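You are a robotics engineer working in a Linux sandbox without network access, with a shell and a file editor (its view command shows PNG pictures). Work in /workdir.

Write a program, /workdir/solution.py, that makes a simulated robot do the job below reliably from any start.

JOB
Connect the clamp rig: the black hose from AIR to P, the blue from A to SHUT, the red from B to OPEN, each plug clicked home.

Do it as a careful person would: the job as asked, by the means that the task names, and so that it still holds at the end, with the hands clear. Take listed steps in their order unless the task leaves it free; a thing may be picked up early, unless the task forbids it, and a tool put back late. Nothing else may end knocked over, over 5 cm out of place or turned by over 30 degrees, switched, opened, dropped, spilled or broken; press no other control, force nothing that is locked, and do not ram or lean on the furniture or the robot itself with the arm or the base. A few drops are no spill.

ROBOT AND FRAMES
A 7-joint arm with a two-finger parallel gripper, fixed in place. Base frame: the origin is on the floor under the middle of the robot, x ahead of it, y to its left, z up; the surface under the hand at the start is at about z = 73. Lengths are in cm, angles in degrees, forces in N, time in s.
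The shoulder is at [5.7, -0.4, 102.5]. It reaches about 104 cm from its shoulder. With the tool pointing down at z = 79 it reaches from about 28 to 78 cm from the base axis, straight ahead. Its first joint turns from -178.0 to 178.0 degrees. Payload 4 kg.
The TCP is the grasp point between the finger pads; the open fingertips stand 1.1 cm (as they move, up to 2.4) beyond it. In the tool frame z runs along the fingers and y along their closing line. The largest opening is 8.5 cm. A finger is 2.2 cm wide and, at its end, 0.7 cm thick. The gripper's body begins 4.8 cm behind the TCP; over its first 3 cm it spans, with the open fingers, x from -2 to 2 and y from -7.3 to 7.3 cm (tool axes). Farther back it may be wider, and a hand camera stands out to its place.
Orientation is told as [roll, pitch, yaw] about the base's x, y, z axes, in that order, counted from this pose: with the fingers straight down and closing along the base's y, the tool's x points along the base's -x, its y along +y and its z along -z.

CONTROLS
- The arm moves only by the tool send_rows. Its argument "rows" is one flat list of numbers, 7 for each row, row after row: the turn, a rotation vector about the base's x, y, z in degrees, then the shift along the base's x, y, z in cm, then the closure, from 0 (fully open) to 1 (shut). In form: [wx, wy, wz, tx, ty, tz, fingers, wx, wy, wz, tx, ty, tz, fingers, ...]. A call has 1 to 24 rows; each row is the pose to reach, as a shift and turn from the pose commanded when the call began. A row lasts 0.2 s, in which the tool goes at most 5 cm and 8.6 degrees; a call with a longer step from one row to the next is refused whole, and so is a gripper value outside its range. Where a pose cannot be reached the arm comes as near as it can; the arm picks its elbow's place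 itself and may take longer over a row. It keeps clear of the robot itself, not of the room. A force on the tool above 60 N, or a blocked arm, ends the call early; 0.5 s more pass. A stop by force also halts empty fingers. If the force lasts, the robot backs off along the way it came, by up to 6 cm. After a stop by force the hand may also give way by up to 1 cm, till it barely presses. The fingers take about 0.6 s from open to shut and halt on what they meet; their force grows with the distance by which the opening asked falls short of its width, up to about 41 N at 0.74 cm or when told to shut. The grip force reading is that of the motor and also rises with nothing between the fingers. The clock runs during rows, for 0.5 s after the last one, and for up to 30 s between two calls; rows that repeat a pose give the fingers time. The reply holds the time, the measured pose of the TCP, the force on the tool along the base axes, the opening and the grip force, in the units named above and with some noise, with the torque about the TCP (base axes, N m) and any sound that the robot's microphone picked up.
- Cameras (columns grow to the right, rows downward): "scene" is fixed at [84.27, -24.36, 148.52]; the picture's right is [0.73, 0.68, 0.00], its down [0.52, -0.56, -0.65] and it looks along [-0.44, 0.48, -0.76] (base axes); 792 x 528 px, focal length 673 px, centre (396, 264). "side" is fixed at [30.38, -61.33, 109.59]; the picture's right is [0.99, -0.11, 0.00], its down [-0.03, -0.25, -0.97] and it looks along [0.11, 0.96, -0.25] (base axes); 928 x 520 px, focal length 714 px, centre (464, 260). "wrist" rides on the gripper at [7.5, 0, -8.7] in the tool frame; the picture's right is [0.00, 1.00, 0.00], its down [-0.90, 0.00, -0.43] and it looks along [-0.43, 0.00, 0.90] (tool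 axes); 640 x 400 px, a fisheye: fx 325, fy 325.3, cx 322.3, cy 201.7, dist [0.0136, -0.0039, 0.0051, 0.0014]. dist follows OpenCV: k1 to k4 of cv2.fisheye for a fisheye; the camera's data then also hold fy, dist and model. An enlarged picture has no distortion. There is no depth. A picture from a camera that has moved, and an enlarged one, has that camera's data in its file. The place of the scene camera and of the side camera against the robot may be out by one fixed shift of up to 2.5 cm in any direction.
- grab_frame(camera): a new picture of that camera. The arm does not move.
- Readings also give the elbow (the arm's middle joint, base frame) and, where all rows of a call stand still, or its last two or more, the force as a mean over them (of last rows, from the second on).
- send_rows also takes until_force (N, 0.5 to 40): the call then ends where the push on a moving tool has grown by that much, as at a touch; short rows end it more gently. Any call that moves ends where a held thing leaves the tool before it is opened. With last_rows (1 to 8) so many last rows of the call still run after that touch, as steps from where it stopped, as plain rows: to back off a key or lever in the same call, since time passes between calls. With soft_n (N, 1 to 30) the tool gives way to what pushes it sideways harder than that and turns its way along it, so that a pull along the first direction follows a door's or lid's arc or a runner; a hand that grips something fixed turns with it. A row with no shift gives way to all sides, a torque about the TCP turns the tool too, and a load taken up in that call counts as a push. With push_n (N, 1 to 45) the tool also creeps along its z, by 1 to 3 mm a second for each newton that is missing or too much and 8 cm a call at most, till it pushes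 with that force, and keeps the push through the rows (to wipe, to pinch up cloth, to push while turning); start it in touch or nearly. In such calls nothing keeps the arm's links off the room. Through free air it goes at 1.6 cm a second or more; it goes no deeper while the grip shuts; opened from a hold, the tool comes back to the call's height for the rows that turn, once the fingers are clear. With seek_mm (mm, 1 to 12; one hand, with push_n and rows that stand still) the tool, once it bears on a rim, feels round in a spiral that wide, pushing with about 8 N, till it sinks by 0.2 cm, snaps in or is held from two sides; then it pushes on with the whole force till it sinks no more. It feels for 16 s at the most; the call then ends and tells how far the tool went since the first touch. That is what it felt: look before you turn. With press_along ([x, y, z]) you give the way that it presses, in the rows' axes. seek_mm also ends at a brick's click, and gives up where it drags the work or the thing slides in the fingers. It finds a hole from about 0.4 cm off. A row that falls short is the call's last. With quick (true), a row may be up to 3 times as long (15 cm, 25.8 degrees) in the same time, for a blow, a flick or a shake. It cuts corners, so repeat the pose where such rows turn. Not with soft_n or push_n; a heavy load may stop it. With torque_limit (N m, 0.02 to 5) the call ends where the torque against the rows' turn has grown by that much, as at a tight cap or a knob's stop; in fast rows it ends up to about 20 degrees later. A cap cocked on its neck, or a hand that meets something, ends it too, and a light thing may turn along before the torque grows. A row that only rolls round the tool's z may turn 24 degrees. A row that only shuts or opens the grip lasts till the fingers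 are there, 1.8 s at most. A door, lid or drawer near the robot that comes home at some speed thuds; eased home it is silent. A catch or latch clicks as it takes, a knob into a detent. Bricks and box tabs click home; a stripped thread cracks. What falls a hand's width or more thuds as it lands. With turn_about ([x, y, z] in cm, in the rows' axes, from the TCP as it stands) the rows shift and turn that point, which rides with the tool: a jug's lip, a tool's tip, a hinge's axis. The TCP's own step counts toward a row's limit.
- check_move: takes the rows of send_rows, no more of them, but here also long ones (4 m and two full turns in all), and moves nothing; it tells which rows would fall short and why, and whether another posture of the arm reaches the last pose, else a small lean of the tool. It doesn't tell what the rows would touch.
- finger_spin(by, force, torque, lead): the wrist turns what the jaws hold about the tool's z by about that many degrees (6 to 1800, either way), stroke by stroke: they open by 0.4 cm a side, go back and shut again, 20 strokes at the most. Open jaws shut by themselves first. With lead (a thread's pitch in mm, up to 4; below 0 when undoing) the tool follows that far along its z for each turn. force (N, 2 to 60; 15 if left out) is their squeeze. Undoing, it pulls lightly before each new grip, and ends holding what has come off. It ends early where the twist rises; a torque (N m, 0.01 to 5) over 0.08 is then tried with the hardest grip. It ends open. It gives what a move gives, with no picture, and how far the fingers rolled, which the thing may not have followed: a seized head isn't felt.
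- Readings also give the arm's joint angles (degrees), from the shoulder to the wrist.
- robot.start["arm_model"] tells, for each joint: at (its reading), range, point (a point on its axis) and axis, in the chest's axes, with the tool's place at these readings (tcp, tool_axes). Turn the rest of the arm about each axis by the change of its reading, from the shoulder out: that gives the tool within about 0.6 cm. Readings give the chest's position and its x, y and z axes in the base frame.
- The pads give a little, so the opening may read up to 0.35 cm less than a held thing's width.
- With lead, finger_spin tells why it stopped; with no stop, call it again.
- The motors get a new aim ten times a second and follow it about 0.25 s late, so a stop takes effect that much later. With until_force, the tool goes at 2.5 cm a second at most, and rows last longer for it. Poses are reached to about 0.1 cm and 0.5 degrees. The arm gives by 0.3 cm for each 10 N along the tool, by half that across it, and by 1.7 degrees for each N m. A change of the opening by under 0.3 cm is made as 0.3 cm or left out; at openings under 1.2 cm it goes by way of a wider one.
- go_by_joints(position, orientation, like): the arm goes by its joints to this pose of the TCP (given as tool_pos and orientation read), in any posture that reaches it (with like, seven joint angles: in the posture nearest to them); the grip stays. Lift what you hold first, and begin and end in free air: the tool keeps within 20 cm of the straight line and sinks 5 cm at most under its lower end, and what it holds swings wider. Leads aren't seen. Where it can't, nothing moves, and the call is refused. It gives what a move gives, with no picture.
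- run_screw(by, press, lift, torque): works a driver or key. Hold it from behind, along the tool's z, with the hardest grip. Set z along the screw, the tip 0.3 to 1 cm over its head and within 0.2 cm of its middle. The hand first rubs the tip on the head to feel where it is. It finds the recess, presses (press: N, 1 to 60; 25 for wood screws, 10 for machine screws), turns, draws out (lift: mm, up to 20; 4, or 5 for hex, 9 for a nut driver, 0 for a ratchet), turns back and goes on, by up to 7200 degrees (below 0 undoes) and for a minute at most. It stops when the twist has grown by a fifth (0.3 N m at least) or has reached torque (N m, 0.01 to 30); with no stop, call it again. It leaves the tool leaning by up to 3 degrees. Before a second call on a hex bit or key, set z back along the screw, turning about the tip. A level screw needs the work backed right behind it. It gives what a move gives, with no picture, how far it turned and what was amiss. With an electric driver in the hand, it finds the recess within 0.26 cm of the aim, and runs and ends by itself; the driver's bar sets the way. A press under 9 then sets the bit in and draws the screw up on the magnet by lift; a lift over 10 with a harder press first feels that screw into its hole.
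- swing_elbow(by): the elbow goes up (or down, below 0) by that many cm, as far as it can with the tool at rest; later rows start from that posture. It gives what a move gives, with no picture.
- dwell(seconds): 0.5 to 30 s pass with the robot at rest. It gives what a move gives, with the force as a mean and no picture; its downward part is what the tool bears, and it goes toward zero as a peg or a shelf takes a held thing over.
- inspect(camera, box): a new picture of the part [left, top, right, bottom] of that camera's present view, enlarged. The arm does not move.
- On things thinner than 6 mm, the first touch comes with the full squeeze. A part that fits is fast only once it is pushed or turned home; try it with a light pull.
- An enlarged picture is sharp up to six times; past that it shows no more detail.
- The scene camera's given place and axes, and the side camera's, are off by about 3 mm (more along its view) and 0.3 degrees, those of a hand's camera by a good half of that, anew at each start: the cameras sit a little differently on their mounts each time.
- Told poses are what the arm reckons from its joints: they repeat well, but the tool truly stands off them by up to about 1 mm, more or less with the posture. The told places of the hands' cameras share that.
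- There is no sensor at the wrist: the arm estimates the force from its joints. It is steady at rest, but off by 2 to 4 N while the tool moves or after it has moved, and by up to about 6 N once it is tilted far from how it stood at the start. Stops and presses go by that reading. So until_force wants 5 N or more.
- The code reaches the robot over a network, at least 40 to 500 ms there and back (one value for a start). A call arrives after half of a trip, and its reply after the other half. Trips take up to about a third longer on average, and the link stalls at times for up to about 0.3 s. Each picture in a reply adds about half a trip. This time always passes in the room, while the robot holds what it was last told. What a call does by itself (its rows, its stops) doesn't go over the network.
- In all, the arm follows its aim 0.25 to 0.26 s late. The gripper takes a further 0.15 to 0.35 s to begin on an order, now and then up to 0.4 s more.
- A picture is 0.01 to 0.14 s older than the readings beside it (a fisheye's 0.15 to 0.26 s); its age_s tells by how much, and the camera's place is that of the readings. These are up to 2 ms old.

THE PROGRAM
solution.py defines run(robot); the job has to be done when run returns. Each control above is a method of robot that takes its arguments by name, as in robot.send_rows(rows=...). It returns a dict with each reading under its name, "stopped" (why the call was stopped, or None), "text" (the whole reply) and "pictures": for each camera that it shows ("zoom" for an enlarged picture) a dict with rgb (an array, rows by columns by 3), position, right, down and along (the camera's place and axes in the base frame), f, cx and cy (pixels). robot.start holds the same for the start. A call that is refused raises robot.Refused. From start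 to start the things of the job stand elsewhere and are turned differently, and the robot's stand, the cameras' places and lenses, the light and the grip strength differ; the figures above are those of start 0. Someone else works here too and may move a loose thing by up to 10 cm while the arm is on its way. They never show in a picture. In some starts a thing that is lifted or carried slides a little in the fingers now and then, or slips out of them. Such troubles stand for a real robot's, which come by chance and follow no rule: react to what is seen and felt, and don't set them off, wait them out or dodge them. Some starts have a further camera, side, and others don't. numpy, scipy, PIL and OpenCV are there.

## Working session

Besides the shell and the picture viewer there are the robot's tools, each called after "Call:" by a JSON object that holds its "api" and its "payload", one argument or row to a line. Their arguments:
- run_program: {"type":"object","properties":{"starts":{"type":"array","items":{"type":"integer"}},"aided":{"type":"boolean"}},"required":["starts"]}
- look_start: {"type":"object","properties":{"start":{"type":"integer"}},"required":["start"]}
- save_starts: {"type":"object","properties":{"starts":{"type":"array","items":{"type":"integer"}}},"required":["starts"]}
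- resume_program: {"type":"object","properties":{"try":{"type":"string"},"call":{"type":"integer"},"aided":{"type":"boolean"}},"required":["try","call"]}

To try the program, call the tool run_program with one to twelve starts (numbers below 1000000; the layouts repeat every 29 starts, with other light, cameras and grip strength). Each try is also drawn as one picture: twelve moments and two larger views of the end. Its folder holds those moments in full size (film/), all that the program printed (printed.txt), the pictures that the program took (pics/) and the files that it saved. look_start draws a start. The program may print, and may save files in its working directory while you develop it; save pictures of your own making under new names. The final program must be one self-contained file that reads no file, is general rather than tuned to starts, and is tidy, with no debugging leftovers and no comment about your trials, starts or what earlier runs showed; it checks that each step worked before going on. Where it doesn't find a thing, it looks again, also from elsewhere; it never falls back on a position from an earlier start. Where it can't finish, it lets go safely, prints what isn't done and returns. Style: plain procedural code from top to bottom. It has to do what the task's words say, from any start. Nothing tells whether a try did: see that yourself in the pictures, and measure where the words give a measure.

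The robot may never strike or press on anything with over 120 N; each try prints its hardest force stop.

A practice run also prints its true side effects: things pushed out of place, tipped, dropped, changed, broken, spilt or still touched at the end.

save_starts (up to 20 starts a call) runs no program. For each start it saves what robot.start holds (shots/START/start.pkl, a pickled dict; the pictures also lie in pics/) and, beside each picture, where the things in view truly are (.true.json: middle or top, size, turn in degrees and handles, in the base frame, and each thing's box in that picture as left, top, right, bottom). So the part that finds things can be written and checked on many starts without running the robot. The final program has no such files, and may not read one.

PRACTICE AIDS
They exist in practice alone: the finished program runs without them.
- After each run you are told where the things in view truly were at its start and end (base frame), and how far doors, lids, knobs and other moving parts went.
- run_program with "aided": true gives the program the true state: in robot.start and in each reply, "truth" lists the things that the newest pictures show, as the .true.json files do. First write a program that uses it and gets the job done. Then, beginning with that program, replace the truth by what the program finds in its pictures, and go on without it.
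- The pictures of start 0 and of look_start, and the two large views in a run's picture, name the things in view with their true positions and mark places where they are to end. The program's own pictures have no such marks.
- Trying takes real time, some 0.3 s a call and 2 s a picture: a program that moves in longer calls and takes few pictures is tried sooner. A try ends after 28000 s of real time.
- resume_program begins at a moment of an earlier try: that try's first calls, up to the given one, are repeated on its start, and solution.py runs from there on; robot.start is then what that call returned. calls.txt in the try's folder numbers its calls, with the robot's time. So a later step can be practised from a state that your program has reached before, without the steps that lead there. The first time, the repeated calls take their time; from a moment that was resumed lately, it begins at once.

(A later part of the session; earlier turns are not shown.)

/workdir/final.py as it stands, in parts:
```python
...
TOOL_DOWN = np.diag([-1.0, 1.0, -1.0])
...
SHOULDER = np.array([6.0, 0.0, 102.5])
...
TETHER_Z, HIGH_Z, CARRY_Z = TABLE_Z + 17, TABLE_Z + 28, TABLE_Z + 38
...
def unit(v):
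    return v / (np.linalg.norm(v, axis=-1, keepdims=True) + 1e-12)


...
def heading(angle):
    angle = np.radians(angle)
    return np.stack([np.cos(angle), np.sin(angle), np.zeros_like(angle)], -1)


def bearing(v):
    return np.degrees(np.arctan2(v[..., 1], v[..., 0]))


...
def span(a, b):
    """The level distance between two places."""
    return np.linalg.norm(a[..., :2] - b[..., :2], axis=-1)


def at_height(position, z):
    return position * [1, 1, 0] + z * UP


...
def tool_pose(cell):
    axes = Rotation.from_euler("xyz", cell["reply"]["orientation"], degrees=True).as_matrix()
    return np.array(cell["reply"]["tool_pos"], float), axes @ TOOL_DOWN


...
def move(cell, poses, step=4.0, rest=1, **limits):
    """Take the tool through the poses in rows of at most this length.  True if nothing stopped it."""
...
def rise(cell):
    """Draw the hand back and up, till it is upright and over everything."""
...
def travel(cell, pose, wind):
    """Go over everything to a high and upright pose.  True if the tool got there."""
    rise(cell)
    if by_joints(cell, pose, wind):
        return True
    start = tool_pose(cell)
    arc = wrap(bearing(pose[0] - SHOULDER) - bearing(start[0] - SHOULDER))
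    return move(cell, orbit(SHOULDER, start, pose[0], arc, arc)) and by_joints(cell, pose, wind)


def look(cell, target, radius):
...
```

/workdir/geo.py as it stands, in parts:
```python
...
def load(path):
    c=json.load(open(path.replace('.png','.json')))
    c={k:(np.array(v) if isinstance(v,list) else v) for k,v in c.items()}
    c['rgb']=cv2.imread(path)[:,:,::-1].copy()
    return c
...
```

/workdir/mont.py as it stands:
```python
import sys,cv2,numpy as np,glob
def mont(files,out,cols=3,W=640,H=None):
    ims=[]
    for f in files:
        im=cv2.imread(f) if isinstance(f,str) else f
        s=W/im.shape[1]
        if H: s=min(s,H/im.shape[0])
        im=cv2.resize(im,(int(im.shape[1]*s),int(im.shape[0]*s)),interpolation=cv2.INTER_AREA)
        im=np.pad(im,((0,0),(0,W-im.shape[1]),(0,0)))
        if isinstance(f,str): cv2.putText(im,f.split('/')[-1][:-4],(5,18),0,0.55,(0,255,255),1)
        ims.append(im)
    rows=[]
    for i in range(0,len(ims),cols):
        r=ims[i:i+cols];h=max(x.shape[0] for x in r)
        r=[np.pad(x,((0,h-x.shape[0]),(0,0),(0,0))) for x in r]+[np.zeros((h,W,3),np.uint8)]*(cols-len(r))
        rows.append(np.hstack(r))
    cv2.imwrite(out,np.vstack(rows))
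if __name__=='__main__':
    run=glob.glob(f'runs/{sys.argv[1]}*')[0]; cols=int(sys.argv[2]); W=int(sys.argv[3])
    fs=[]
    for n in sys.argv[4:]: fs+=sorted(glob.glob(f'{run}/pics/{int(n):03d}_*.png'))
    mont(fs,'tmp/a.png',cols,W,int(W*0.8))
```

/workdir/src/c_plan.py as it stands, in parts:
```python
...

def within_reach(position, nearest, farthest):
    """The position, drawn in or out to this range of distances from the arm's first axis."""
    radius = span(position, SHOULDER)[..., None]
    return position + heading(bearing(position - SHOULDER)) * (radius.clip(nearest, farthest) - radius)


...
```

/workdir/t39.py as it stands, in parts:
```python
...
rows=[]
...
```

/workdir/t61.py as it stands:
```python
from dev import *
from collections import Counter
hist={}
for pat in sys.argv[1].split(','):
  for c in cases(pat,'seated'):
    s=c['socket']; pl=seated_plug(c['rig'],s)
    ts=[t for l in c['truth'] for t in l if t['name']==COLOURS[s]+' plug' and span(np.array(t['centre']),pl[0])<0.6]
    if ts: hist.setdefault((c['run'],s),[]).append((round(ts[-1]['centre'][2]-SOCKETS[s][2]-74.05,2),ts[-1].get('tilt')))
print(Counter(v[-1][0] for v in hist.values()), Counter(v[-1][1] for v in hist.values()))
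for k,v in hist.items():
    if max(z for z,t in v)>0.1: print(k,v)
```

```bash
cd /workdir; cat dev.py; cat t67.py; ls runs/036_start485; head -12 runs/036_start485/calls.txt; head -10 runs/036_start485/log.txt; cat lg.sh
```

```text
import numpy as np,cv2,json,glob,os,sys,time,pickle
from mont import mont
np.set_printoptions(suppress=True,linewidth=160)
src=''.join(open(f).read() for f in sorted(glob.glob('/workdir/src/[a-y]_*.py')))
exec(compile(src,'src','exec'))
import geo
def pic(run,n):
    f=glob.glob(f'/workdir/runs/{run}*/pics/{n:03d}_*.png')[0]; return geo.load(f)
def overlay(p,items,crop=None,up=1):
    v=view_of(p,30); im=cv2.cvtColor(p['rgb'],cv2.COLOR_RGB2BGR)
    im=cv2.resize(im,None,fx=up,fy=up,interpolation=cv2.INTER_CUBIC); allp=[]
    for model,c,a in items:
        uv=(project(v,edge_points(v,model,c,a)[0])+0.5)*up-0.5; allp.append(uv)
        for q in uv: cv2.circle(im,tuple(np.clip(np.rint(q*4),-9999,99999).astype(int).tolist()),4,(0,255,0),-1,cv2.LINE_AA,2)
    if crop and allp:
        m=np.vstack(allp); m=((m.min(0)+m.max(0))/2).astype(int); im=cv2.getRectSubPix(im,(crop,crop),(float(m[0]),float(m[1])))
    return im
def desc(pl):
    c,a=pl; return f"{(c+0.25*a).round(2)} yaw {wrap(bearing(a)-90):.1f} tilt {angle_between(a,-UP):.1f}"
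_s0=pickle.load(open('/workdir/shots/0/start.pkl','rb'))
_R0=Rotation.from_euler('xyz',_s0['orientation'],degrees=True).as_matrix()@TOOL_DOWN
_v0=view_of(_s0['pictures']['wrist'],30); MOUNT=(_R0.T@(_v0['eye']-_s0['tool_pos']),_v0['axes']@_R0)
def tview(p,d=13.5):
    v=view_of(p,d); R=v['axes'].T@MOUNT[1]; v['tool']=(v['eye']-R@MOUNT[0],R); return v
def rundir(run): return sorted(glob.glob(f'/workdir/runs/{run}*'))[0]
def pfile(run,k): return [f for f in sorted(glob.glob(rundir(run)+'/pics/*.png'),key=lambda f:int(f.split('/')[-1].split('_')[0])) if '/000_' not in f][k-1]
def pk(run,k): return geo.load(pfile(run,k))

def cases(pattern,kind):
    for d in sorted(glob.glob(f'/workdir/runs/{pattern}')):
        if not os.path.exists(d+'/cases.pkl'): continue
        f=open(d+'/cases.pkl','rb'); run=d.split('/')[-1]
        while True:
            try: c=pickle.load(f)
            except EOFError: break
            if c['kind']==kind: c['run']=run; yield c
def rundir(run): return f'/workdir/runs/{run}' if os.path.isdir(f'/workdir/runs/{run}') else sorted(glob.glob(f'/workdir/runs/{run}*'))[0]
def cviews(c):
    out=[]
    for k,scale,eye,tool in c['views']:
        p=pk(c['run'],k); v=view_of(p,p['f']/scale); v['eye']=eye; v['tool']=tool; v['k']=k; out.append(v)
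    return out
def ctruth(c,colour):
    ts={}
    for l in c['truth']:
        for t in l:
            if t['name']==colour+' plug' and all(np.linalg.norm(np.array(t['centre'])-k)>0.5 for k in ts): ts[tuple(t['centre'])]=t
    return list(ts.values())
from dev import *
import re
def new_place(cell, plug, others, w, pitch):
    steps = np.arange(-30, 31.0)
    spots = at_height(plug[0], TABLE_Z) + lattice(steps, steps, [0]).reshape(-1, 3)
    lacks = [abs(span(spots, SHOULDER) - 51) - 5, 22 - span(spots, cell["rig"]),
             spots @ cell["wall"][0] + 22 - cell["wall"][1]]
    lacks += [6 - span(spots, centre + ahead * axis) for centre, axis in [plug, *others] for ahead in range(-8, 9, 4)]
    retake = reach_cost(holding((spots, heading(bearing(plug[1]))), UP, pad_hold(pitch, 0.5)), cell["wall"])
    return spots[np.argmin(span(spots, plug[0]) + w*retake + 4 * np.maximum(lacks, 0).sum(0))]
for pat in sys.argv[1].split(','):
  for d in sorted(glob.glob('runs/'+pat)):
    run=d.split('/')[-1]; L=open(d+'/log.txt').read().split('\n')
    if not any('relocate' in l for l in L): continue
    finds=list(cases(run,'find')); k=-1; wall=(UP,np.inf)
    for l in L:
        m=re.search(r'wall \((\S+), (\S+)\)',l)
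        if m: wall=(heading(float(m.group(1))),float(m.group(2)))
        if '] find ' in l: k+=1
        if 'relocate' in l:
            c=finds[k]; cell={'rig':c['rig'],'seated':c['seated'],'wall':wall,'failed':[]}
            if len(c['found'])<2: continue
            socket=[s for s in COLOURS if s not in c['seated']][0]
            out=[]
            for plug in c['found']:
                others=[o for o in c['found'] if o is not plug]; row=[]
                for w in (0,1):
                    spot=new_place(cell,plug,others,w,57); moved=(at_height(spot,73.7),heading(bearing(plug[1])))
                    o=[x['cost'] for x in grasp_options(cell,socket,[moved]+others,[]) if x['plug'] is moved]
                    row.append(f"{(spot-plug[0])[:2].round(0)} {min(o,default=99):.1f}")
                out.append(f"{plug[0][:2].round(0)} b{bearing(plug[1]):.0f}: "+' -> '.join(row))
            print(run,socket,' | '.join(out),flush=True)
calls.txt
cases.pkl
film
film.png
log.txt
pics
printed.txt
solution.py
1 0.2 s grab_frame
2 2.4 s go_by_joints
3 3.6 s send_rows
4 5.0 s send_rows
5 5.2 s inspect
6 10.4 s send_rows
7 10.6 s inspect
8 12.9 s send_rows
9 13.2 s inspect
10 17.7 s send_rows
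11 17.9 s inspect
12 22.1 s send_rows
[2 p1 2s] JOINTS the force on the tool passed its limit at 70 N (the readings are from after the stop); the commanded pose is now the measured one [98.5, 5.5, -2.6, 93.8, 8.7, 73.4, 71.2] [ 37.  20.   0.  80.   0.  80. -15.]
[3 p1 4s] STOP stopped in row 3: the force on the tool passed its limit at 71 N (the readings are from af [4.32, 40.18, 108.82] [-3.2, -3.4, -1.2] [98.0, 4.2, -4.1, 96.7, 13.8, 68.7, 68.8]
[9 p4 13s] fit_rig [ 61.62  22.6   72.66 302.05] [([61.6, 22.3, 76.6], -58.0)]
[11 p5 18s] fit_rig [ 61.73  22.37  72.84 302.21] [([61.6, 22.3, 76.6], -58.0)]
[13 p6 22s] fit_rig [ 61.66  22.57  72.79 302.08] [([61.6, 22.3, 76.6], -58.0)]
[15 p7 27s] fit_rig [ 61.5   22.52  72.79 302.01] [([61.6, 22.3, 76.6], -58.0)]
[15 p7 27s] measure [ 61.62  22.47  73.   302.05] [-0.1   0.08 -0.34]
[15 p7 27s] check_rig (array([ 61.75,  22.43,  72.95, 301.71]), 0.71)
[16 p7 34s] JOINTS None [42.5, 46.2, 21.4, 44.6, -15.4, 91.2, -5.6] [ 35.  20.   0.  80.   0.  80. -13.]
[22 p10 40s] wall (136, 32.1)
#!/bin/bash
# lg.sh RUNPATTERN : only the unusual lines
for d in /workdir/runs/$1; do echo "## $(basename $d) $(tail -1 $d/log.txt | cut -c1-16)"; grep -E "STOP|REFUSED|HEARD|take False|push False|connect .* False|relocate|reseat|put_down| NO;|line_up None|CHECK" $d/log.txt | sed -e 's/check_rig (array([^)]*), /rig /' -e 's/stopped in row//' -e 's/the force on the tool changed by as much as was asked; the commanded pos/force/' | cut -c1-${2:-200}; done
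```

View /workdir/shots/485/pics/000_scene.png

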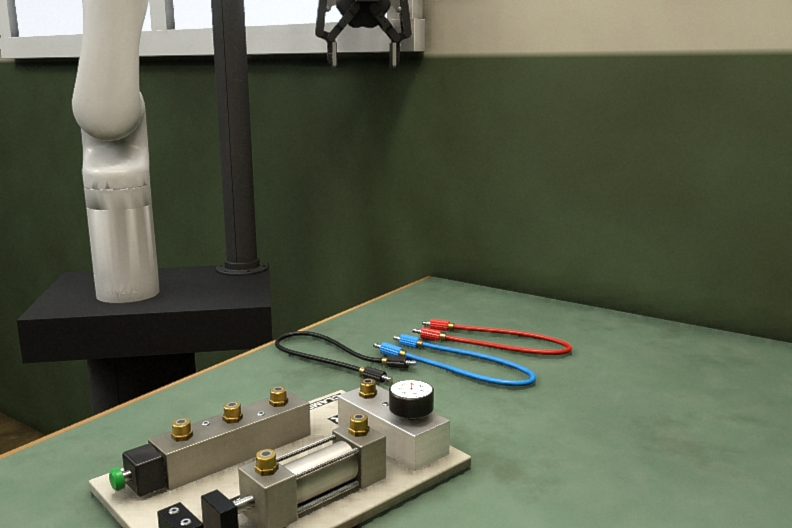

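```bash
cd /workdir; cat > t68.py <<'E'
from dev import *
import re
walls={}; rows={}
for d in sorted(glob.glob('runs/*')):
    s=int(d.split('start')[-1]); f=d+'/pics/000_wrist.json'
    if not os.path.exists(f) or not os.path.exists(d+'/log.txt'): continue
    j=json.load(open(f)); eye=np.array(j['position']); tcp=eye-TOOL_DOWN@MOUNT[0]
    L=open(d+'/log.txt').read(); w=re.findall(r'wall \((\S+), (\S+)\)',L); r=re.search(r'measure \[\s*(\S+)\s+(\S+)',L)
    if w and r: rows[s]=(tcp,np.array([(float(a),float(b)) for a,b in w]),np.array([float(r.group(1)),float(r.group(2)),73]))
out=[]
for s,(tcp,w,rig) in rows.items():
    n,dist=heading(w[0,0]),w[0,1]
    out.append((dist-tcp@n,s,tcp,w[0],rig))
out.sort(key=lambda o:o[0]); print(len(out))
for gap,s,tcp,w,rig in out[:30]:
    o=bearing(rig-SHOULDER); places=[within_reach(at_height(rig+l*heading(o+90),HIGH_Z),30,62) for l in (-16,16)]
    p=min(places,key=lambda p:span(p,tcp)); n=heading(w[0])
    print(s,s%29,f'gap {gap:.0f} start b{bearing(tcp-SHOULDER):.0f} r{span(tcp,SHOULDER):.0f} z{tcp[2]:.0f} wall {w} rig b{o:.0f} r{span(rig,SHOULDER):.0f} first place gap {w[1]-p@n:.0f} dist {span(p,tcp):.0f}; after 15: {w[1]-(tcp+unit(p-tcp)*min(15,np.linalg.norm(p-tcp)))@n:.0f}; to rig 15: {w[1]-(tcp+15*heading(bearing(rig-tcp)))@n:.0f}')
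print('first-place gaps')
g=[]
for gap,s,tcp,w,rig in out:
    o=bearing(rig-SHOULDER); places=[within_reach(at_height(rig+a*heading(o)+l*heading(o+90),HIGH_Z),30,62) for a,l in ((0,-16),(8.8,0),(0,16))]
    g.append((min(w[1]-p@heading(w[0]) for p in places),s,w))
g.sort(key=lambda x:x[0]); print([(round(a),s,tuple(w)) for a,s,w in g[:12]])
E
python3 t68.py
```

```text
92
485 21 gap 7 start b96 r38 z109 wall [136.   32.1] rig b22 r60 first place gap 46 dist 54; after 15: 18; to rig 15: 20
253 21 gap 9 start b93 r37 z109 wall [136.   31.9] rig b22 r60 first place gap 46 dist 52; after 15: 20; to rig 15: 22
429 23 gap 12 start b61 r43 z108 wall [89.  49.3] rig b-16 r51 first place gap 46 dist 48; after 15: 22; to rig 15: 25
237 5 gap 12 start b89 r37 z106 wall [134.   34.1] rig b18 r60 first place gap 51 dist 52; after 15: 23; to rig 15: 25
295 5 gap 12 start b87 r37 z106 wall [135.   32.8] rig b18 r60 first place gap 50 dist 51; after 15: 23; to rig 15: 26
498 5 gap 14 start b87 r37 z101 wall [135.   33.9] rig b17 r60 first place gap 52 dist 50; after 15: 25; to rig 15: 27
238 6 gap 14 start b87 r37 z109 wall [134.   34.6] rig b24 r60 first place gap 44 dist 46; after 15: 24; to rig 15: 26
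508 15 gap 16 start b59 r43 z105 wall [90.  52.4] rig b-13 r45 first place gap 47 dist 41; after 15: 27; to rig 15: 29
241 9 gap 16 start b60 r44 z102 wall [90.  53.5] rig b-7 r42 first place gap 43 dist 35; after 15: 27; to rig 15: 29
464 0 gap 16 start b81 r43 z108 wall [90.  58.2] rig b-2 r45 first place gap 44 dist 48; after 15: 25; to rig 15: 27
476 12 gap 17 start b73 r44 z107 wall [88.  59.2] rig b-6 r43 first place gap 46 dist 44; after 15: 27; to rig 15: 29
307 17 gap 17 start b65 r46 z100 wall [90.  58.3] rig b-4 r38 first place gap 45 dist 34; after 15: 29; to rig 15: 31
416 10 gap 17 start b50 r41 z101 wall [90. 49.] rig b-13 r54 first place gap 45 dist 41; after 15: 27; to rig 15: 30
313 23 gap 18 start b40 r48 z106 wall [87.  50.9] rig b-15 r51 first place gap 46 dist 34; after 15: 30; to rig 15: 32
243 11 gap 19 start b87 r45 z105 wall [87.  64.4] rig b5 r42 first place gap 42 dist 45; after 15: 27; to rig 15: 29
316 26 gap 19 start b64 r43 z99 wall [92.  56.9] rig b-13 r40 first place gap 52 dist 40; after 15: 32; to rig 15: 33
422 16 gap 20 start b54 r41 z100 wall [88.  54.1] rig b-6 r42 first place gap 41 dist 29; after 15: 30; to rig 15: 33
229 26 gap 20 start b64 r43 z108 wall [90.  58.3] rig b-13 r40 first place gap 52 dist 40; after 15: 32; to rig 15: 33
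467 3 gap 20 start b64 r43 z108 wall [89.  59.2] rig b-3 r40 first place gap 44 dist 33; after 15: 31; to rig 15: 33
296 6 gap 20 start b68 r42 z99 wall [134.   33.4] rig b24 r60 first place gap 43 dist 32; after 15: 31; to rig 15: 34
222 19 gap 21 start b75 r44 z100 wall [133.   40.5] rig b22 r54 first place gap 49 dist 34; after 15: 34; to rig 15: 35
311 21 gap 21 start b68 r43 z106 wall [134.   34.9] rig b22 r60 first place gap 47 dist 33; after 15: 33; to rig 15: 35
254 22 gap 22 start b71 r45 z103 wall [89.  64.8] rig b7 r42 first place gap 43 dist 33; after 15: 31; to rig 15: 34
218 15 gap 23 start b38 r49 z105 wall [89.  53.5] rig b-13 r45 first place gap 47 dist 26; after 15: 36; to rig 15: 37
246 14 gap 23 start b63 r45 z105 wall [89.  63.7] rig b-1 r42 first place gap 48 dist 33; after 15: 35; to rig 15: 37
473 9 gap 24 start b36 r49 z106 wall [90.  52.7] rig b-7 r42 first place gap 42 dist 19; after 15: 38; to rig 15: 39
240 8 gap 24 start b51 r42 z103 wall [92.  55.9] rig b-14 r39 first place gap 51 dist 31; after 15: 37; to rig 15: 39
216 13 gap 25 start b66 r43 z100 wall [88. 65.] rig b-1 r49 first place gap 48 dist 41; after 15: 33; to rig 15: 36
468 4 gap 25 start b83 r45 z104 wall [88.  69.4] rig b2 r39 first place gap 50 dist 42; after 15: 34; to rig 15: 36
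221 18 gap 25 start b78 r44 z107 wall [89.  68.8] rig b6 r45 first place gap 47 dist 41; after 15: 33; to rig 15: 36
first-place gaps
[(41, 422, (np.float64(88.0), np.float64(54.1))), (42, 248, (np.float64(87.0), np.float64(56.1))), (42, 312, (np.float64(89.0), np.float64(63.8))), (42, 219, (np.float64(89.0), np.float64(54.5))), (42, 473, (np.float64(90.0), np.float64(52.7))), (42, 428, (np.float64(88.0), np.float64(64.9))), (42, 243, (np.float64(87.0), np.float64(64.4))), (43, 225, (np.float64(88.0), np.float64(65.5))), (43, 254, (np.float64(89.0), np.float64(64.8))), (43, 241, (np.float64(90.0), np.float64(53.5))), (43, 296, (np.float64(134.0), np.float64(33.4))), (43, 212, (np.float64(92.0), np.float64(51.9)))]
```

```bash
cd /workdir; cp -r src src_036; python3 - <<'E'
p='src/d_motion.py'; s=open(p).read()
old='''    """Go over everything to a high and upright pose.  True if the tool got there."""
    rise(cell)
'''
new='''    """Go over everything to a high and upright pose.  True if the tool got there.

    The hand may start close to a wall, so on its first trip it goes part of the way without turning.
    """
    if cell["reply"] is cell["robot"].start:
        position, axes = tool_pose(cell)
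        move(cell, [(within_reach(position + 0.4 * (pose[0] - position), 30, 62), axes)], step=3.0)
    rise(cell)
'''
assert old in s; open(p,'w').write(s.replace(old,new))
E
./build.sh; awk 'length>120' final.py
```

```text
1436 lines
```

Call:
{"api": "run_program", "payload": {
  "starts": [485,253,429,237,0,102,600,601,602,603,604,605],
  "aided": true
}}

```text
start 485: the program ran to its end; ended at 588 s after 310 calls; force stops 0; side effects: none; picture: runs/038_start485/film.png
truly, at the start (base frame, cm): black hose middle [33.0, 27.8, 73.5]; black plug middle [39.3, 36.5, 73.9], turned -35.0 degrees; black plug middle [42.2, 33.2, 73.7], turned -48.0 degrees; blue hose middle [40.8, 45.1, 73.5]; blue plug middle [35.2, 35.9, 73.9], turned 149.0 degrees; blue plug middle [32.1, 38.9, 73.7], turned 137.0 degrees; red hose middle [33.8, 52.2, 73.5]; red plug middle [30.5, 42.0, 73.9], turned 163.0 degrees; red plug middle [26.9, 44.2, 73.7], turned 151.0 degrees
truly, at the end (base frame, cm): black hose middle [56.6, 25.9, 90.1]; black plug middle [55.6, 30.4, 80.1], turned 127.0 degrees; black plug middle [55.9, 22.0, 80.1], turned 151.0 degrees; blue hose middle [60.3, 24.7, 89.5]; blue plug middle [58.4, 17.9, 80.1], turned 160.0 degrees; blue plug middle [63.9, 28.4, 80.7], turned 49.0 degrees; red hose middle [64.7, 17.6, 89.7]; red plug middle [61.0, 13.9, 80.1], turned 158.0 degrees; red plug middle [68.6, 20.8, 80.7], turned -129.0 degrees; clamp rig middle [61.6, 22.3, 76.6], turned -58.0 degrees
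All six plugs are clicked home.

start 253: the program ran to its end; ended at 543 s after 309 calls; force stops 0; side effects: none; picture: runs/038_start253/film.png
truly, at the start (base frame, cm): black hose middle [33.0, 27.8, 73.5]; black plug middle [39.3, 36.5, 73.9], turned -35.0 degrees; black plug middle [42.2, 33.2, 73.7], turned -48.0 degrees; blue hose middle [40.8, 45.1, 73.5]; blue plug middle [35.2, 35.9, 73.9], turned 149.0 degrees; blue plug middle [32.1, 38.9, 73.7], turned 137.0 degrees; red hose middle [33.8, 52.2, 73.5]; red plug middle [30.5, 42.0, 73.9], turned 163.0 degrees; red plug middle [26.9, 44.2, 73.7], turned 151.0 degrees
truly, at the end (base frame, cm): black hose middle [56.4, 26.1, 90.1]; black plug middle [55.6, 30.4, 80.1], turned 128.0 degrees; black plug middle [55.9, 22.0, 80.1], turned 152.0 degrees; blue hose middle [60.1, 24.8, 89.5]; blue plug middle [58.4, 17.9, 80.1], turned 169.0 degrees; blue plug middle [63.9, 28.4, 80.7], turned 52.0 degrees; red hose middle [64.6, 17.4, 89.6]; red plug middle [61.0, 13.9, 80.1], turned 157.0 degrees; red plug middle [68.6, 20.8, 80.7], turned -139.0 degrees; clamp rig middle [61.6, 22.3, 76.6], turned -58.0 degrees
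All six plugs are clicked home.

start 429: the program ran to its end; ended at 825 s after 444 calls; force stops 0; side effects: none; picture: runs/038_start429/film.png
truly, at the start (base frame, cm): black hose middle [36.3, 8.4, 73.5]; black plug middle [46.1, 12.7, 73.9], turned -65.0 degrees; black plug middle [46.9, 8.5, 73.7], turned -78.0 degrees; blue hose middle [55.6, 19.3, 74.1]; blue plug middle [45.4, 15.6, 73.9], turned 113.0 degrees; blue plug middle [45.3, 20.1, 73.8], turned 104.0 degrees; red hose middle [50.2, 23.1, 73.7]; red plug middle [39.6, 24.0, 73.8], turned 81.0 degrees; red plug middle [40.7, 28.0, 73.7], turned 74.0 degrees
truly, at the end (base frame, cm): black hose middle [52.0, -7.7, 89.7]; black plug middle [49.6, -12.5, 80.1], turned -162.0 degrees; black plug middle [51.5, -4.4, 80.1], turned 127.0 degrees; blue hose middle [54.6, -10.9, 89.3]; blue plug middle [51.0, -17.1, 80.1], turned 112.0 degrees; blue plug middle [59.0, -8.5, 80.7], turned -32.0 degrees; red hose middle [57.0, -17.7, 89.6]; red plug middle [52.3, -21.7, 80.1], turned 107.0 degrees; red plug middle [61.5, -17.1, 80.7], turned -56.0 degrees; clamp rig middle [55.1, -13.7, 76.6], turned -74.0 degrees
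All six plugs are clicked home.

start 237: the program ran to its end; ended at 546 s after 308 calls; force stops 0; side effects: none; picture: runs/038_start237/film.png
truly, at the start (base frame, cm): black hose middle [36.6, 26.4, 73.5]; black plug middle [41.9, 35.7, 73.9], turned -28.0 degrees; black plug middle [45.1, 32.8, 73.7], turned -41.0 degrees; blue hose middle [40.8, 45.1, 73.5]; blue plug middle [35.2, 36.0, 73.9], turned 149.0 degrees; blue plug middle [32.1, 38.9, 73.7], turned 137.0 degrees; red hose middle [32.7, 50.1, 73.5]; red plug middle [28.5, 40.2, 73.9], turned 158.0 degrees; red plug middle [25.0, 42.7, 73.7], turned 146.0 degrees
truly, at the end (base frame, cm): black hose middle [59.1, 20.3, 89.5]; black plug middle [58.3, 26.7, 80.1], turned 127.0 degrees; black plug middle [57.5, 18.3, 80.1], turned -171.0 degrees; blue hose middle [62.2, 20.3, 89.2]; blue plug middle [59.6, 14.0, 80.1], turned 158.0 degrees; blue plug middle [66.3, 23.7, 80.7], turned -144.0 degrees; red hose middle [65.8, 12.9, 89.7]; red plug middle [61.5, 9.6, 80.1], turned 156.0 degrees; red plug middle [70.0, 15.5, 80.7], turned -134.0 degrees; clamp rig middle [63.2, 17.9, 76.6], turned -65.0 degrees
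All six plugs are clicked home.

start 0: the program ran to its end; ended at 556 s after 305 calls; force stops 0; side effects: none; picture: runs/038_start0/film.png
truly, at the start (base frame, cm): black hose middle [39.2, 22.1, 73.5]; black plug middle [49.9, 23.2, 73.9], turned -83.0 degrees; black plug middle [49.4, 18.9, 73.7], turned -95.0 degrees; blue hose middle [50.7, 28.1, 73.5]; blue plug middle [40.3, 25.8, 73.9], turned 102.0 degrees; blue plug middle [40.2, 29.9, 73.7], turned 92.0 degrees; red hose middle [48.0, 38.9, 73.5]; red plug middle [38.8, 33.4, 73.9], turned 122.0 degrees; red plug middle [37.4, 37.5, 73.7], turned 110.0 degrees; clamp rig middle [51.2, -1.5, 76.6], turned -106.0 degrees
truly, at the end (base frame, cm): black hose middle [50.5, 4.6, 90.2]; black plug middle [53.2, 8.3, 80.1], turned 110.0 degrees; black plug middle [47.1, 2.5, 80.1], turned 127.0 degrees; blue hose middle [52.1, 1.1, 89.4]; blue plug middle [45.8, -2.1, 80.1], turned 128.0 degrees; blue plug middle [57.3, 0.8, 80.7], turned -74.0 degrees; red hose middle [49.8, -6.8, 89.7]; red plug middle [44.4, -6.7, 80.1], turned 127.0 degrees; red plug middle [54.7, -7.8, 80.7], turned -172.0 degrees; clamp rig middle [51.2, -1.5, 76.6], turned -106.0 degrees
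All six plugs are clicked home.

start 102: the program ran to its end; ended at 625 s after 343 calls; force stops 0; side effects: none; picture: runs/038_start102/film.png
truly, at the start (base frame, cm): black hose middle [32.5, 10.2, 73.5]; black plug middle [40.8, 16.9, 73.9], turned -50.0 degrees; black plug middle [42.8, 13.0, 73.7], turned -63.0 degrees; blue hose middle [50.7, 23.0, 73.5]; blue plug middle [40.3, 20.6, 73.9], turned 104.0 degrees; blue plug middle [40.3, 24.8, 73.7], turned 92.0 degrees; red hose middle [50.2, 33.7, 73.5]; red plug middle [40.6, 28.9, 73.9], turned 118.0 degrees; red plug middle [39.6, 33.1, 73.7], turned 105.0 degrees
truly, at the end (base frame, cm): black hose middle [45.9, -5.6, 90.1]; black plug middle [45.5, -1.4, 80.1], turned 143.0 degrees; black plug middle [44.6, -9.7, 80.1], turned 135.0 degrees; blue hose middle [49.3, -7.4, 89.2]; blue plug middle [46.5, -14.1, 80.1], turned 143.0 degrees; blue plug middle [53.4, -4.5, 80.7], turned -1.0 degrees; red hose middle [52.8, -14.0, 89.5]; red plug middle [48.5, -18.5, 80.1], turned 128.0 degrees; red plug middle [57.0, -12.8, 80.7], turned -31.0 degrees; clamp rig middle [50.3, -10.2, 76.6], turned -66.0 degrees
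All six plugs are clicked home.

start 600: the program ran to its end; ended at 629 s after 311 calls; force stops 0; side effects: none; picture: runs/038_start600/film.png
truly, at the start (base frame, cm): black hose middle [33.3, 21.2, 73.5]; black plug middle [44.0, 21.7, 73.9], turned -87.0 degrees; black plug middle [43.3, 17.4, 73.7], turned -100.0 degrees; blue hose middle [50.8, 28.0, 73.5]; blue plug middle [40.3, 25.5, 73.9], turned 104.0 degrees; blue plug middle [40.3, 29.8, 73.7], turned 92.0 degrees; red hose middle [46.8, 36.8, 73.5]; red plug middle [36.6, 33.5, 73.9], turned 109.0 degrees; red plug middle [36.2, 37.8, 73.7], turned 97.0 degrees; clamp rig middle [49.5, -5.7, 76.6], turned -85.0 degrees
truly, at the end (base frame, cm): black hose middle [46.6, -0.4, 90.3]; black plug middle [47.8, 4.2, 80.1], turned 127.0 degrees; black plug middle [44.3, -3.4, 80.1], turned 174.0 degrees; blue hose middle [49.3, -3.0, 89.3]; blue plug middle [44.7, -8.2, 80.1], turned 148.0 degrees; blue plug middle [54.3, -1.2, 80.7], turned -62.0 degrees; red hose middle [50.7, -10.1, 89.8]; red plug middle [45.1, -13.0, 80.1], turned 138.0 degrees; red plug middle [55.1, -10.2, 80.6], turned -68.0 degrees; clamp rig middle [49.5, -5.7, 76.6], turned -85.0 degrees
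All six plugs are clicked home.

start 601: the program ran to its end; ended at 608 s after 310 calls; force stops 0; side effects: none; picture: runs/038_start601/film.png
truly, at the start (base frame, cm): black hose middle [33.0, 27.8, 73.5]; black plug middle [39.3, 36.5, 73.9], turned -35.0 degrees; black plug middle [42.2, 33.2, 73.7], turned -48.0 degrees; blue hose middle [40.8, 45.1, 73.5]; blue plug middle [35.2, 35.9, 73.9], turned 149.0 degrees; blue plug middle [32.1, 38.9, 73.7], turned 137.0 degrees; red hose middle [33.8, 52.2, 73.5]; red plug middle [30.5, 42.0, 73.9], turned 163.0 degrees; red plug middle [26.9, 44.2, 73.7], turned 151.0 degrees; clamp rig middle [61.6, 22.3, 76.6], turned -58.0 degrees
truly, at the end (base frame, cm): black hose middle [56.4, 26.0, 90.1]; black plug middle [55.6, 30.4, 80.1], turned 128.0 degrees; black plug middle [55.9, 22.0, 80.1], turned 149.0 degrees; blue hose middle [60.2, 24.8, 89.4]; blue plug middle [58.4, 17.9, 80.1], turned 160.0 degrees; blue plug middle [63.9, 28.4, 80.7], turned 35.0 degrees; red hose middle [64.7, 17.3, 89.6]; red plug middle [61.0, 13.8, 80.1], turned 157.0 degrees; red plug middle [68.6, 20.8, 80.7], turned -140.0 degrees; clamp rig middle [61.6, 22.3, 76.6], turned -58.0 degrees
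All six plugs are clicked home.

start 602: the program ran to its end; ended at 555 s after 305 calls; force stops 0; side effects: none; picture: runs/038_start602/film.png
truly, at the start (base frame, cm): black hose middle [40.4, 29.8, 73.5]; black plug middle [51.0, 28.7, 73.7], turned -116.0 degrees; black plug middle [49.8, 24.9, 73.8], turned -90.0 degrees; blue hose middle [51.0, 31.7, 74.0]; blue plug middle [41.4, 25.3, 74.2], turned 120.0 degrees; blue plug middle [40.1, 34.8, 73.7], turned 90.0 degrees; red hose middle [52.5, 39.0, 73.5]; red plug middle [42.0, 37.8, 73.9], turned 97.0 degrees; red plug middle [42.2, 41.9, 73.7], turned 87.0 degrees; clamp rig middle [47.4, 5.3, 76.6], turned -101.0 degrees
truly, at the end (base frame, cm): black hose middle [46.1, 11.5, 90.4]; black plug middle [43.0, 8.9, 80.1], turned -62.0 degrees; black plug middle [48.5, 15.2, 80.1], turned -99.0 degrees; blue hose middle [47.8, 7.4, 89.4]; blue plug middle [42.2, 4.2, 80.1], turned 132.0 degrees; blue plug middle [53.2, 8.2, 80.7], turned -109.0 degrees; red hose middle [46.6, 0.0, 89.8]; red plug middle [41.2, -0.5, 80.1], turned 140.0 degrees; red plug middle [51.6, -0.7, 80.7], turned -159.0 degrees; clamp rig middle [47.4, 5.3, 76.6], turned -101.0 degrees
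All six plugs are clicked home.

start 603: the program ran to its end; ended at 575 s after 318 calls; force stops 0; side effects: none; picture: runs/038_start603/film.png
truly, at the start (base frame, cm): black hose middle [36.3, 8.4, 73.5]; black plug middle [46.1, 12.7, 73.9], turned -65.0 degrees; black plug middle [46.9, 8.5, 73.7], turned -78.0 degrees; blue hose middle [55.6, 19.3, 74.1]; blue plug middle [45.4, 15.6, 73.9], turned 113.0 degrees; blue plug middle [45.3, 20.1, 73.8], turned 104.0 degrees; red hose middle [50.2, 23.1, 73.7]; red plug middle [39.6, 24.0, 73.8], turned 81.0 degrees; red plug middle [40.7, 28.0, 73.7], turned 74.0 degrees; clamp rig middle [55.1, -13.7, 76.6], turned -74.0 degrees
truly, at the end (base frame, cm): black hose middle [49.7, -8.5, 90.3]; black plug middle [49.6, -12.5, 80.1], turned 23.0 degrees; black plug middle [51.5, -4.4, 80.1], turned -45.0 degrees; blue hose middle [54.4, -10.5, 88.9]; blue plug middle [51.0, -17.1, 80.1], turned 111.0 degrees; blue plug middle [59.0, -8.4, 80.7], turned -33.0 degrees; red hose middle [57.0, -17.7, 89.6]; red plug middle [52.3, -21.7, 80.1], turned 110.0 degrees; red plug middle [61.5, -17.1, 80.7], turned -60.0 degrees; clamp rig middle [55.1, -13.7, 76.6], turned -74.0 degrees
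All six plugs are clicked home.

start 604: the program ran to its end; ended at 621 s after 344 calls; force stops 0; side effects: none; picture: runs/038_start604/film.png
truly, at the start (base frame, cm): black hose middle [45.6, 32.7, 73.9]; black plug middle [56.1, 34.1, 73.9], turned -82.0 degrees; black plug middle [55.9, 30.1, 73.7], turned -93.0 degrees; blue hose middle [55.7, 37.8, 73.9]; blue plug middle [45.2, 36.2, 73.8], turned 99.0 degrees; blue plug middle [45.2, 40.2, 73.7], turned 90.0 degrees; red hose middle [56.5, 42.8, 73.6]; red plug middle [45.9, 44.4, 73.7], turned 68.0 degrees; red plug middle [47.3, 48.2, 73.7], turned 69.0 degrees; clamp rig middle [52.8, 0.9, 76.6], turned -78.0 degrees
truly, at the end (base frame, cm): black hose middle [47.8, 6.9, 90.2]; black plug middle [47.3, 2.6, 80.1], turned -17.0 degrees; black plug middle [50.0, 10.5, 80.1], turned -54.0 degrees; blue hose middle [51.5, 4.3, 88.6]; blue plug middle [48.3, -2.1, 80.1], turned 135.0 degrees; blue plug middle [57.1, 5.9, 80.7], turned -44.0 degrees; red hose middle [54.1, -3.2, 89.8]; red plug middle [58.9, -2.9, 80.6], turned 80.0 degrees; red plug middle [49.3, -6.8, 80.1], turned -59.0 degrees; clamp rig middle [52.8, 0.9, 76.6], turned -78.0 degrees
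All six plugs are clicked home.

start 605: the program ran to its end; ended at 652 s after 313 calls; force stops 0; side effects: none; picture: runs/038_start605/film.png
truly, at the start (base frame, cm): black hose middle [43.0, 13.9, 73.5]; black plug middle [51.9, 19.8, 73.9], turned -56.0 degrees; black plug middle [53.5, 15.9, 73.7], turned -67.0 degrees; blue hose middle [55.7, 23.2, 73.5]; blue plug middle [45.3, 20.5, 73.9], turned 105.0 degrees; blue plug middle [45.2, 24.9, 73.7], turned 92.0 degrees; red hose middle [51.0, 29.8, 73.5]; red plug middle [40.4, 27.8, 73.9], turned 102.0 degrees; red plug middle [40.6, 32.1, 73.7], turned 90.0 degrees
truly, at the end (base frame, cm): black hose middle [51.8, -3.8, 90.3]; black plug middle [51.2, -7.7, 80.1], turned 23.0 degrees; black plug middle [54.3, 0.1, 80.1], turned -33.0 degrees; blue hose middle [56.3, -6.6, 89.3]; blue plug middle [51.9, -12.4, 80.1], turned 140.0 degrees; blue plug middle [61.1, -4.9, 80.7], turned -15.0 degrees; red hose middle [57.9, -13.8, 89.5]; red plug middle [52.6, -17.2, 80.1], turned 128.0 degrees; red plug middle [62.4, -13.8, 80.6], turned -56.0 degrees; clamp rig middle [56.5, -9.6, 76.6], turned -82.0 degrees
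All six plugs are clicked home.
```

```bash
cd /workdir; ./lg.sh "038_*" 220; python3 t61.py "038_*"
```

```text
## 038_start0 [304 p82 554s] c
## 038_start102 [342 p94 623s] c
[43 p14 80s] put_down
[43 p14 80s] relocate
[43 p14 80s] == connect AIR False cpu 9
## 038_start237 [307 p82 543s] c
## 038_start253 [308 p82 540s] c
## 038_start429 [443 p129 822s] 
[47 p17 90s] STOP  10: the force on the tool changed by as much as was asked; the commanded po [49.33, 19.82, 76.72] [0.3, 1.0, 4.1] [27.8, 39.6, 1.9, 112.8, 7.5, 16.1, -22.3]
[50 p17 96s] put_down
[50 p17 96s] relocate
[50 p17 96s] == connect AIR False cpu 11
[195 p65 346s] put_down
[195 p65 346s] relocate
[195 p65 346s] == connect P False cpu 39
## 038_start485 [309 p82 585s] c
## 038_start600 [310 p84 626s] c
## 038_start601 [309 p82 605s] c
## 038_start602 [304 p82 552s] c
## 038_start603 [317 p85 572s] c
## 038_start604 [343 p92 618s] c
[237 p64 444s] put_down
[237 p64 444s] relocate
[237 p64 444s] == connect B False cpu 36
## 038_start605 [312 p84 649s] c
Counter({0.05: 69, -0.05: 3}) Counter({1: 43, 0: 23, 2: 5, 3: 1})
```

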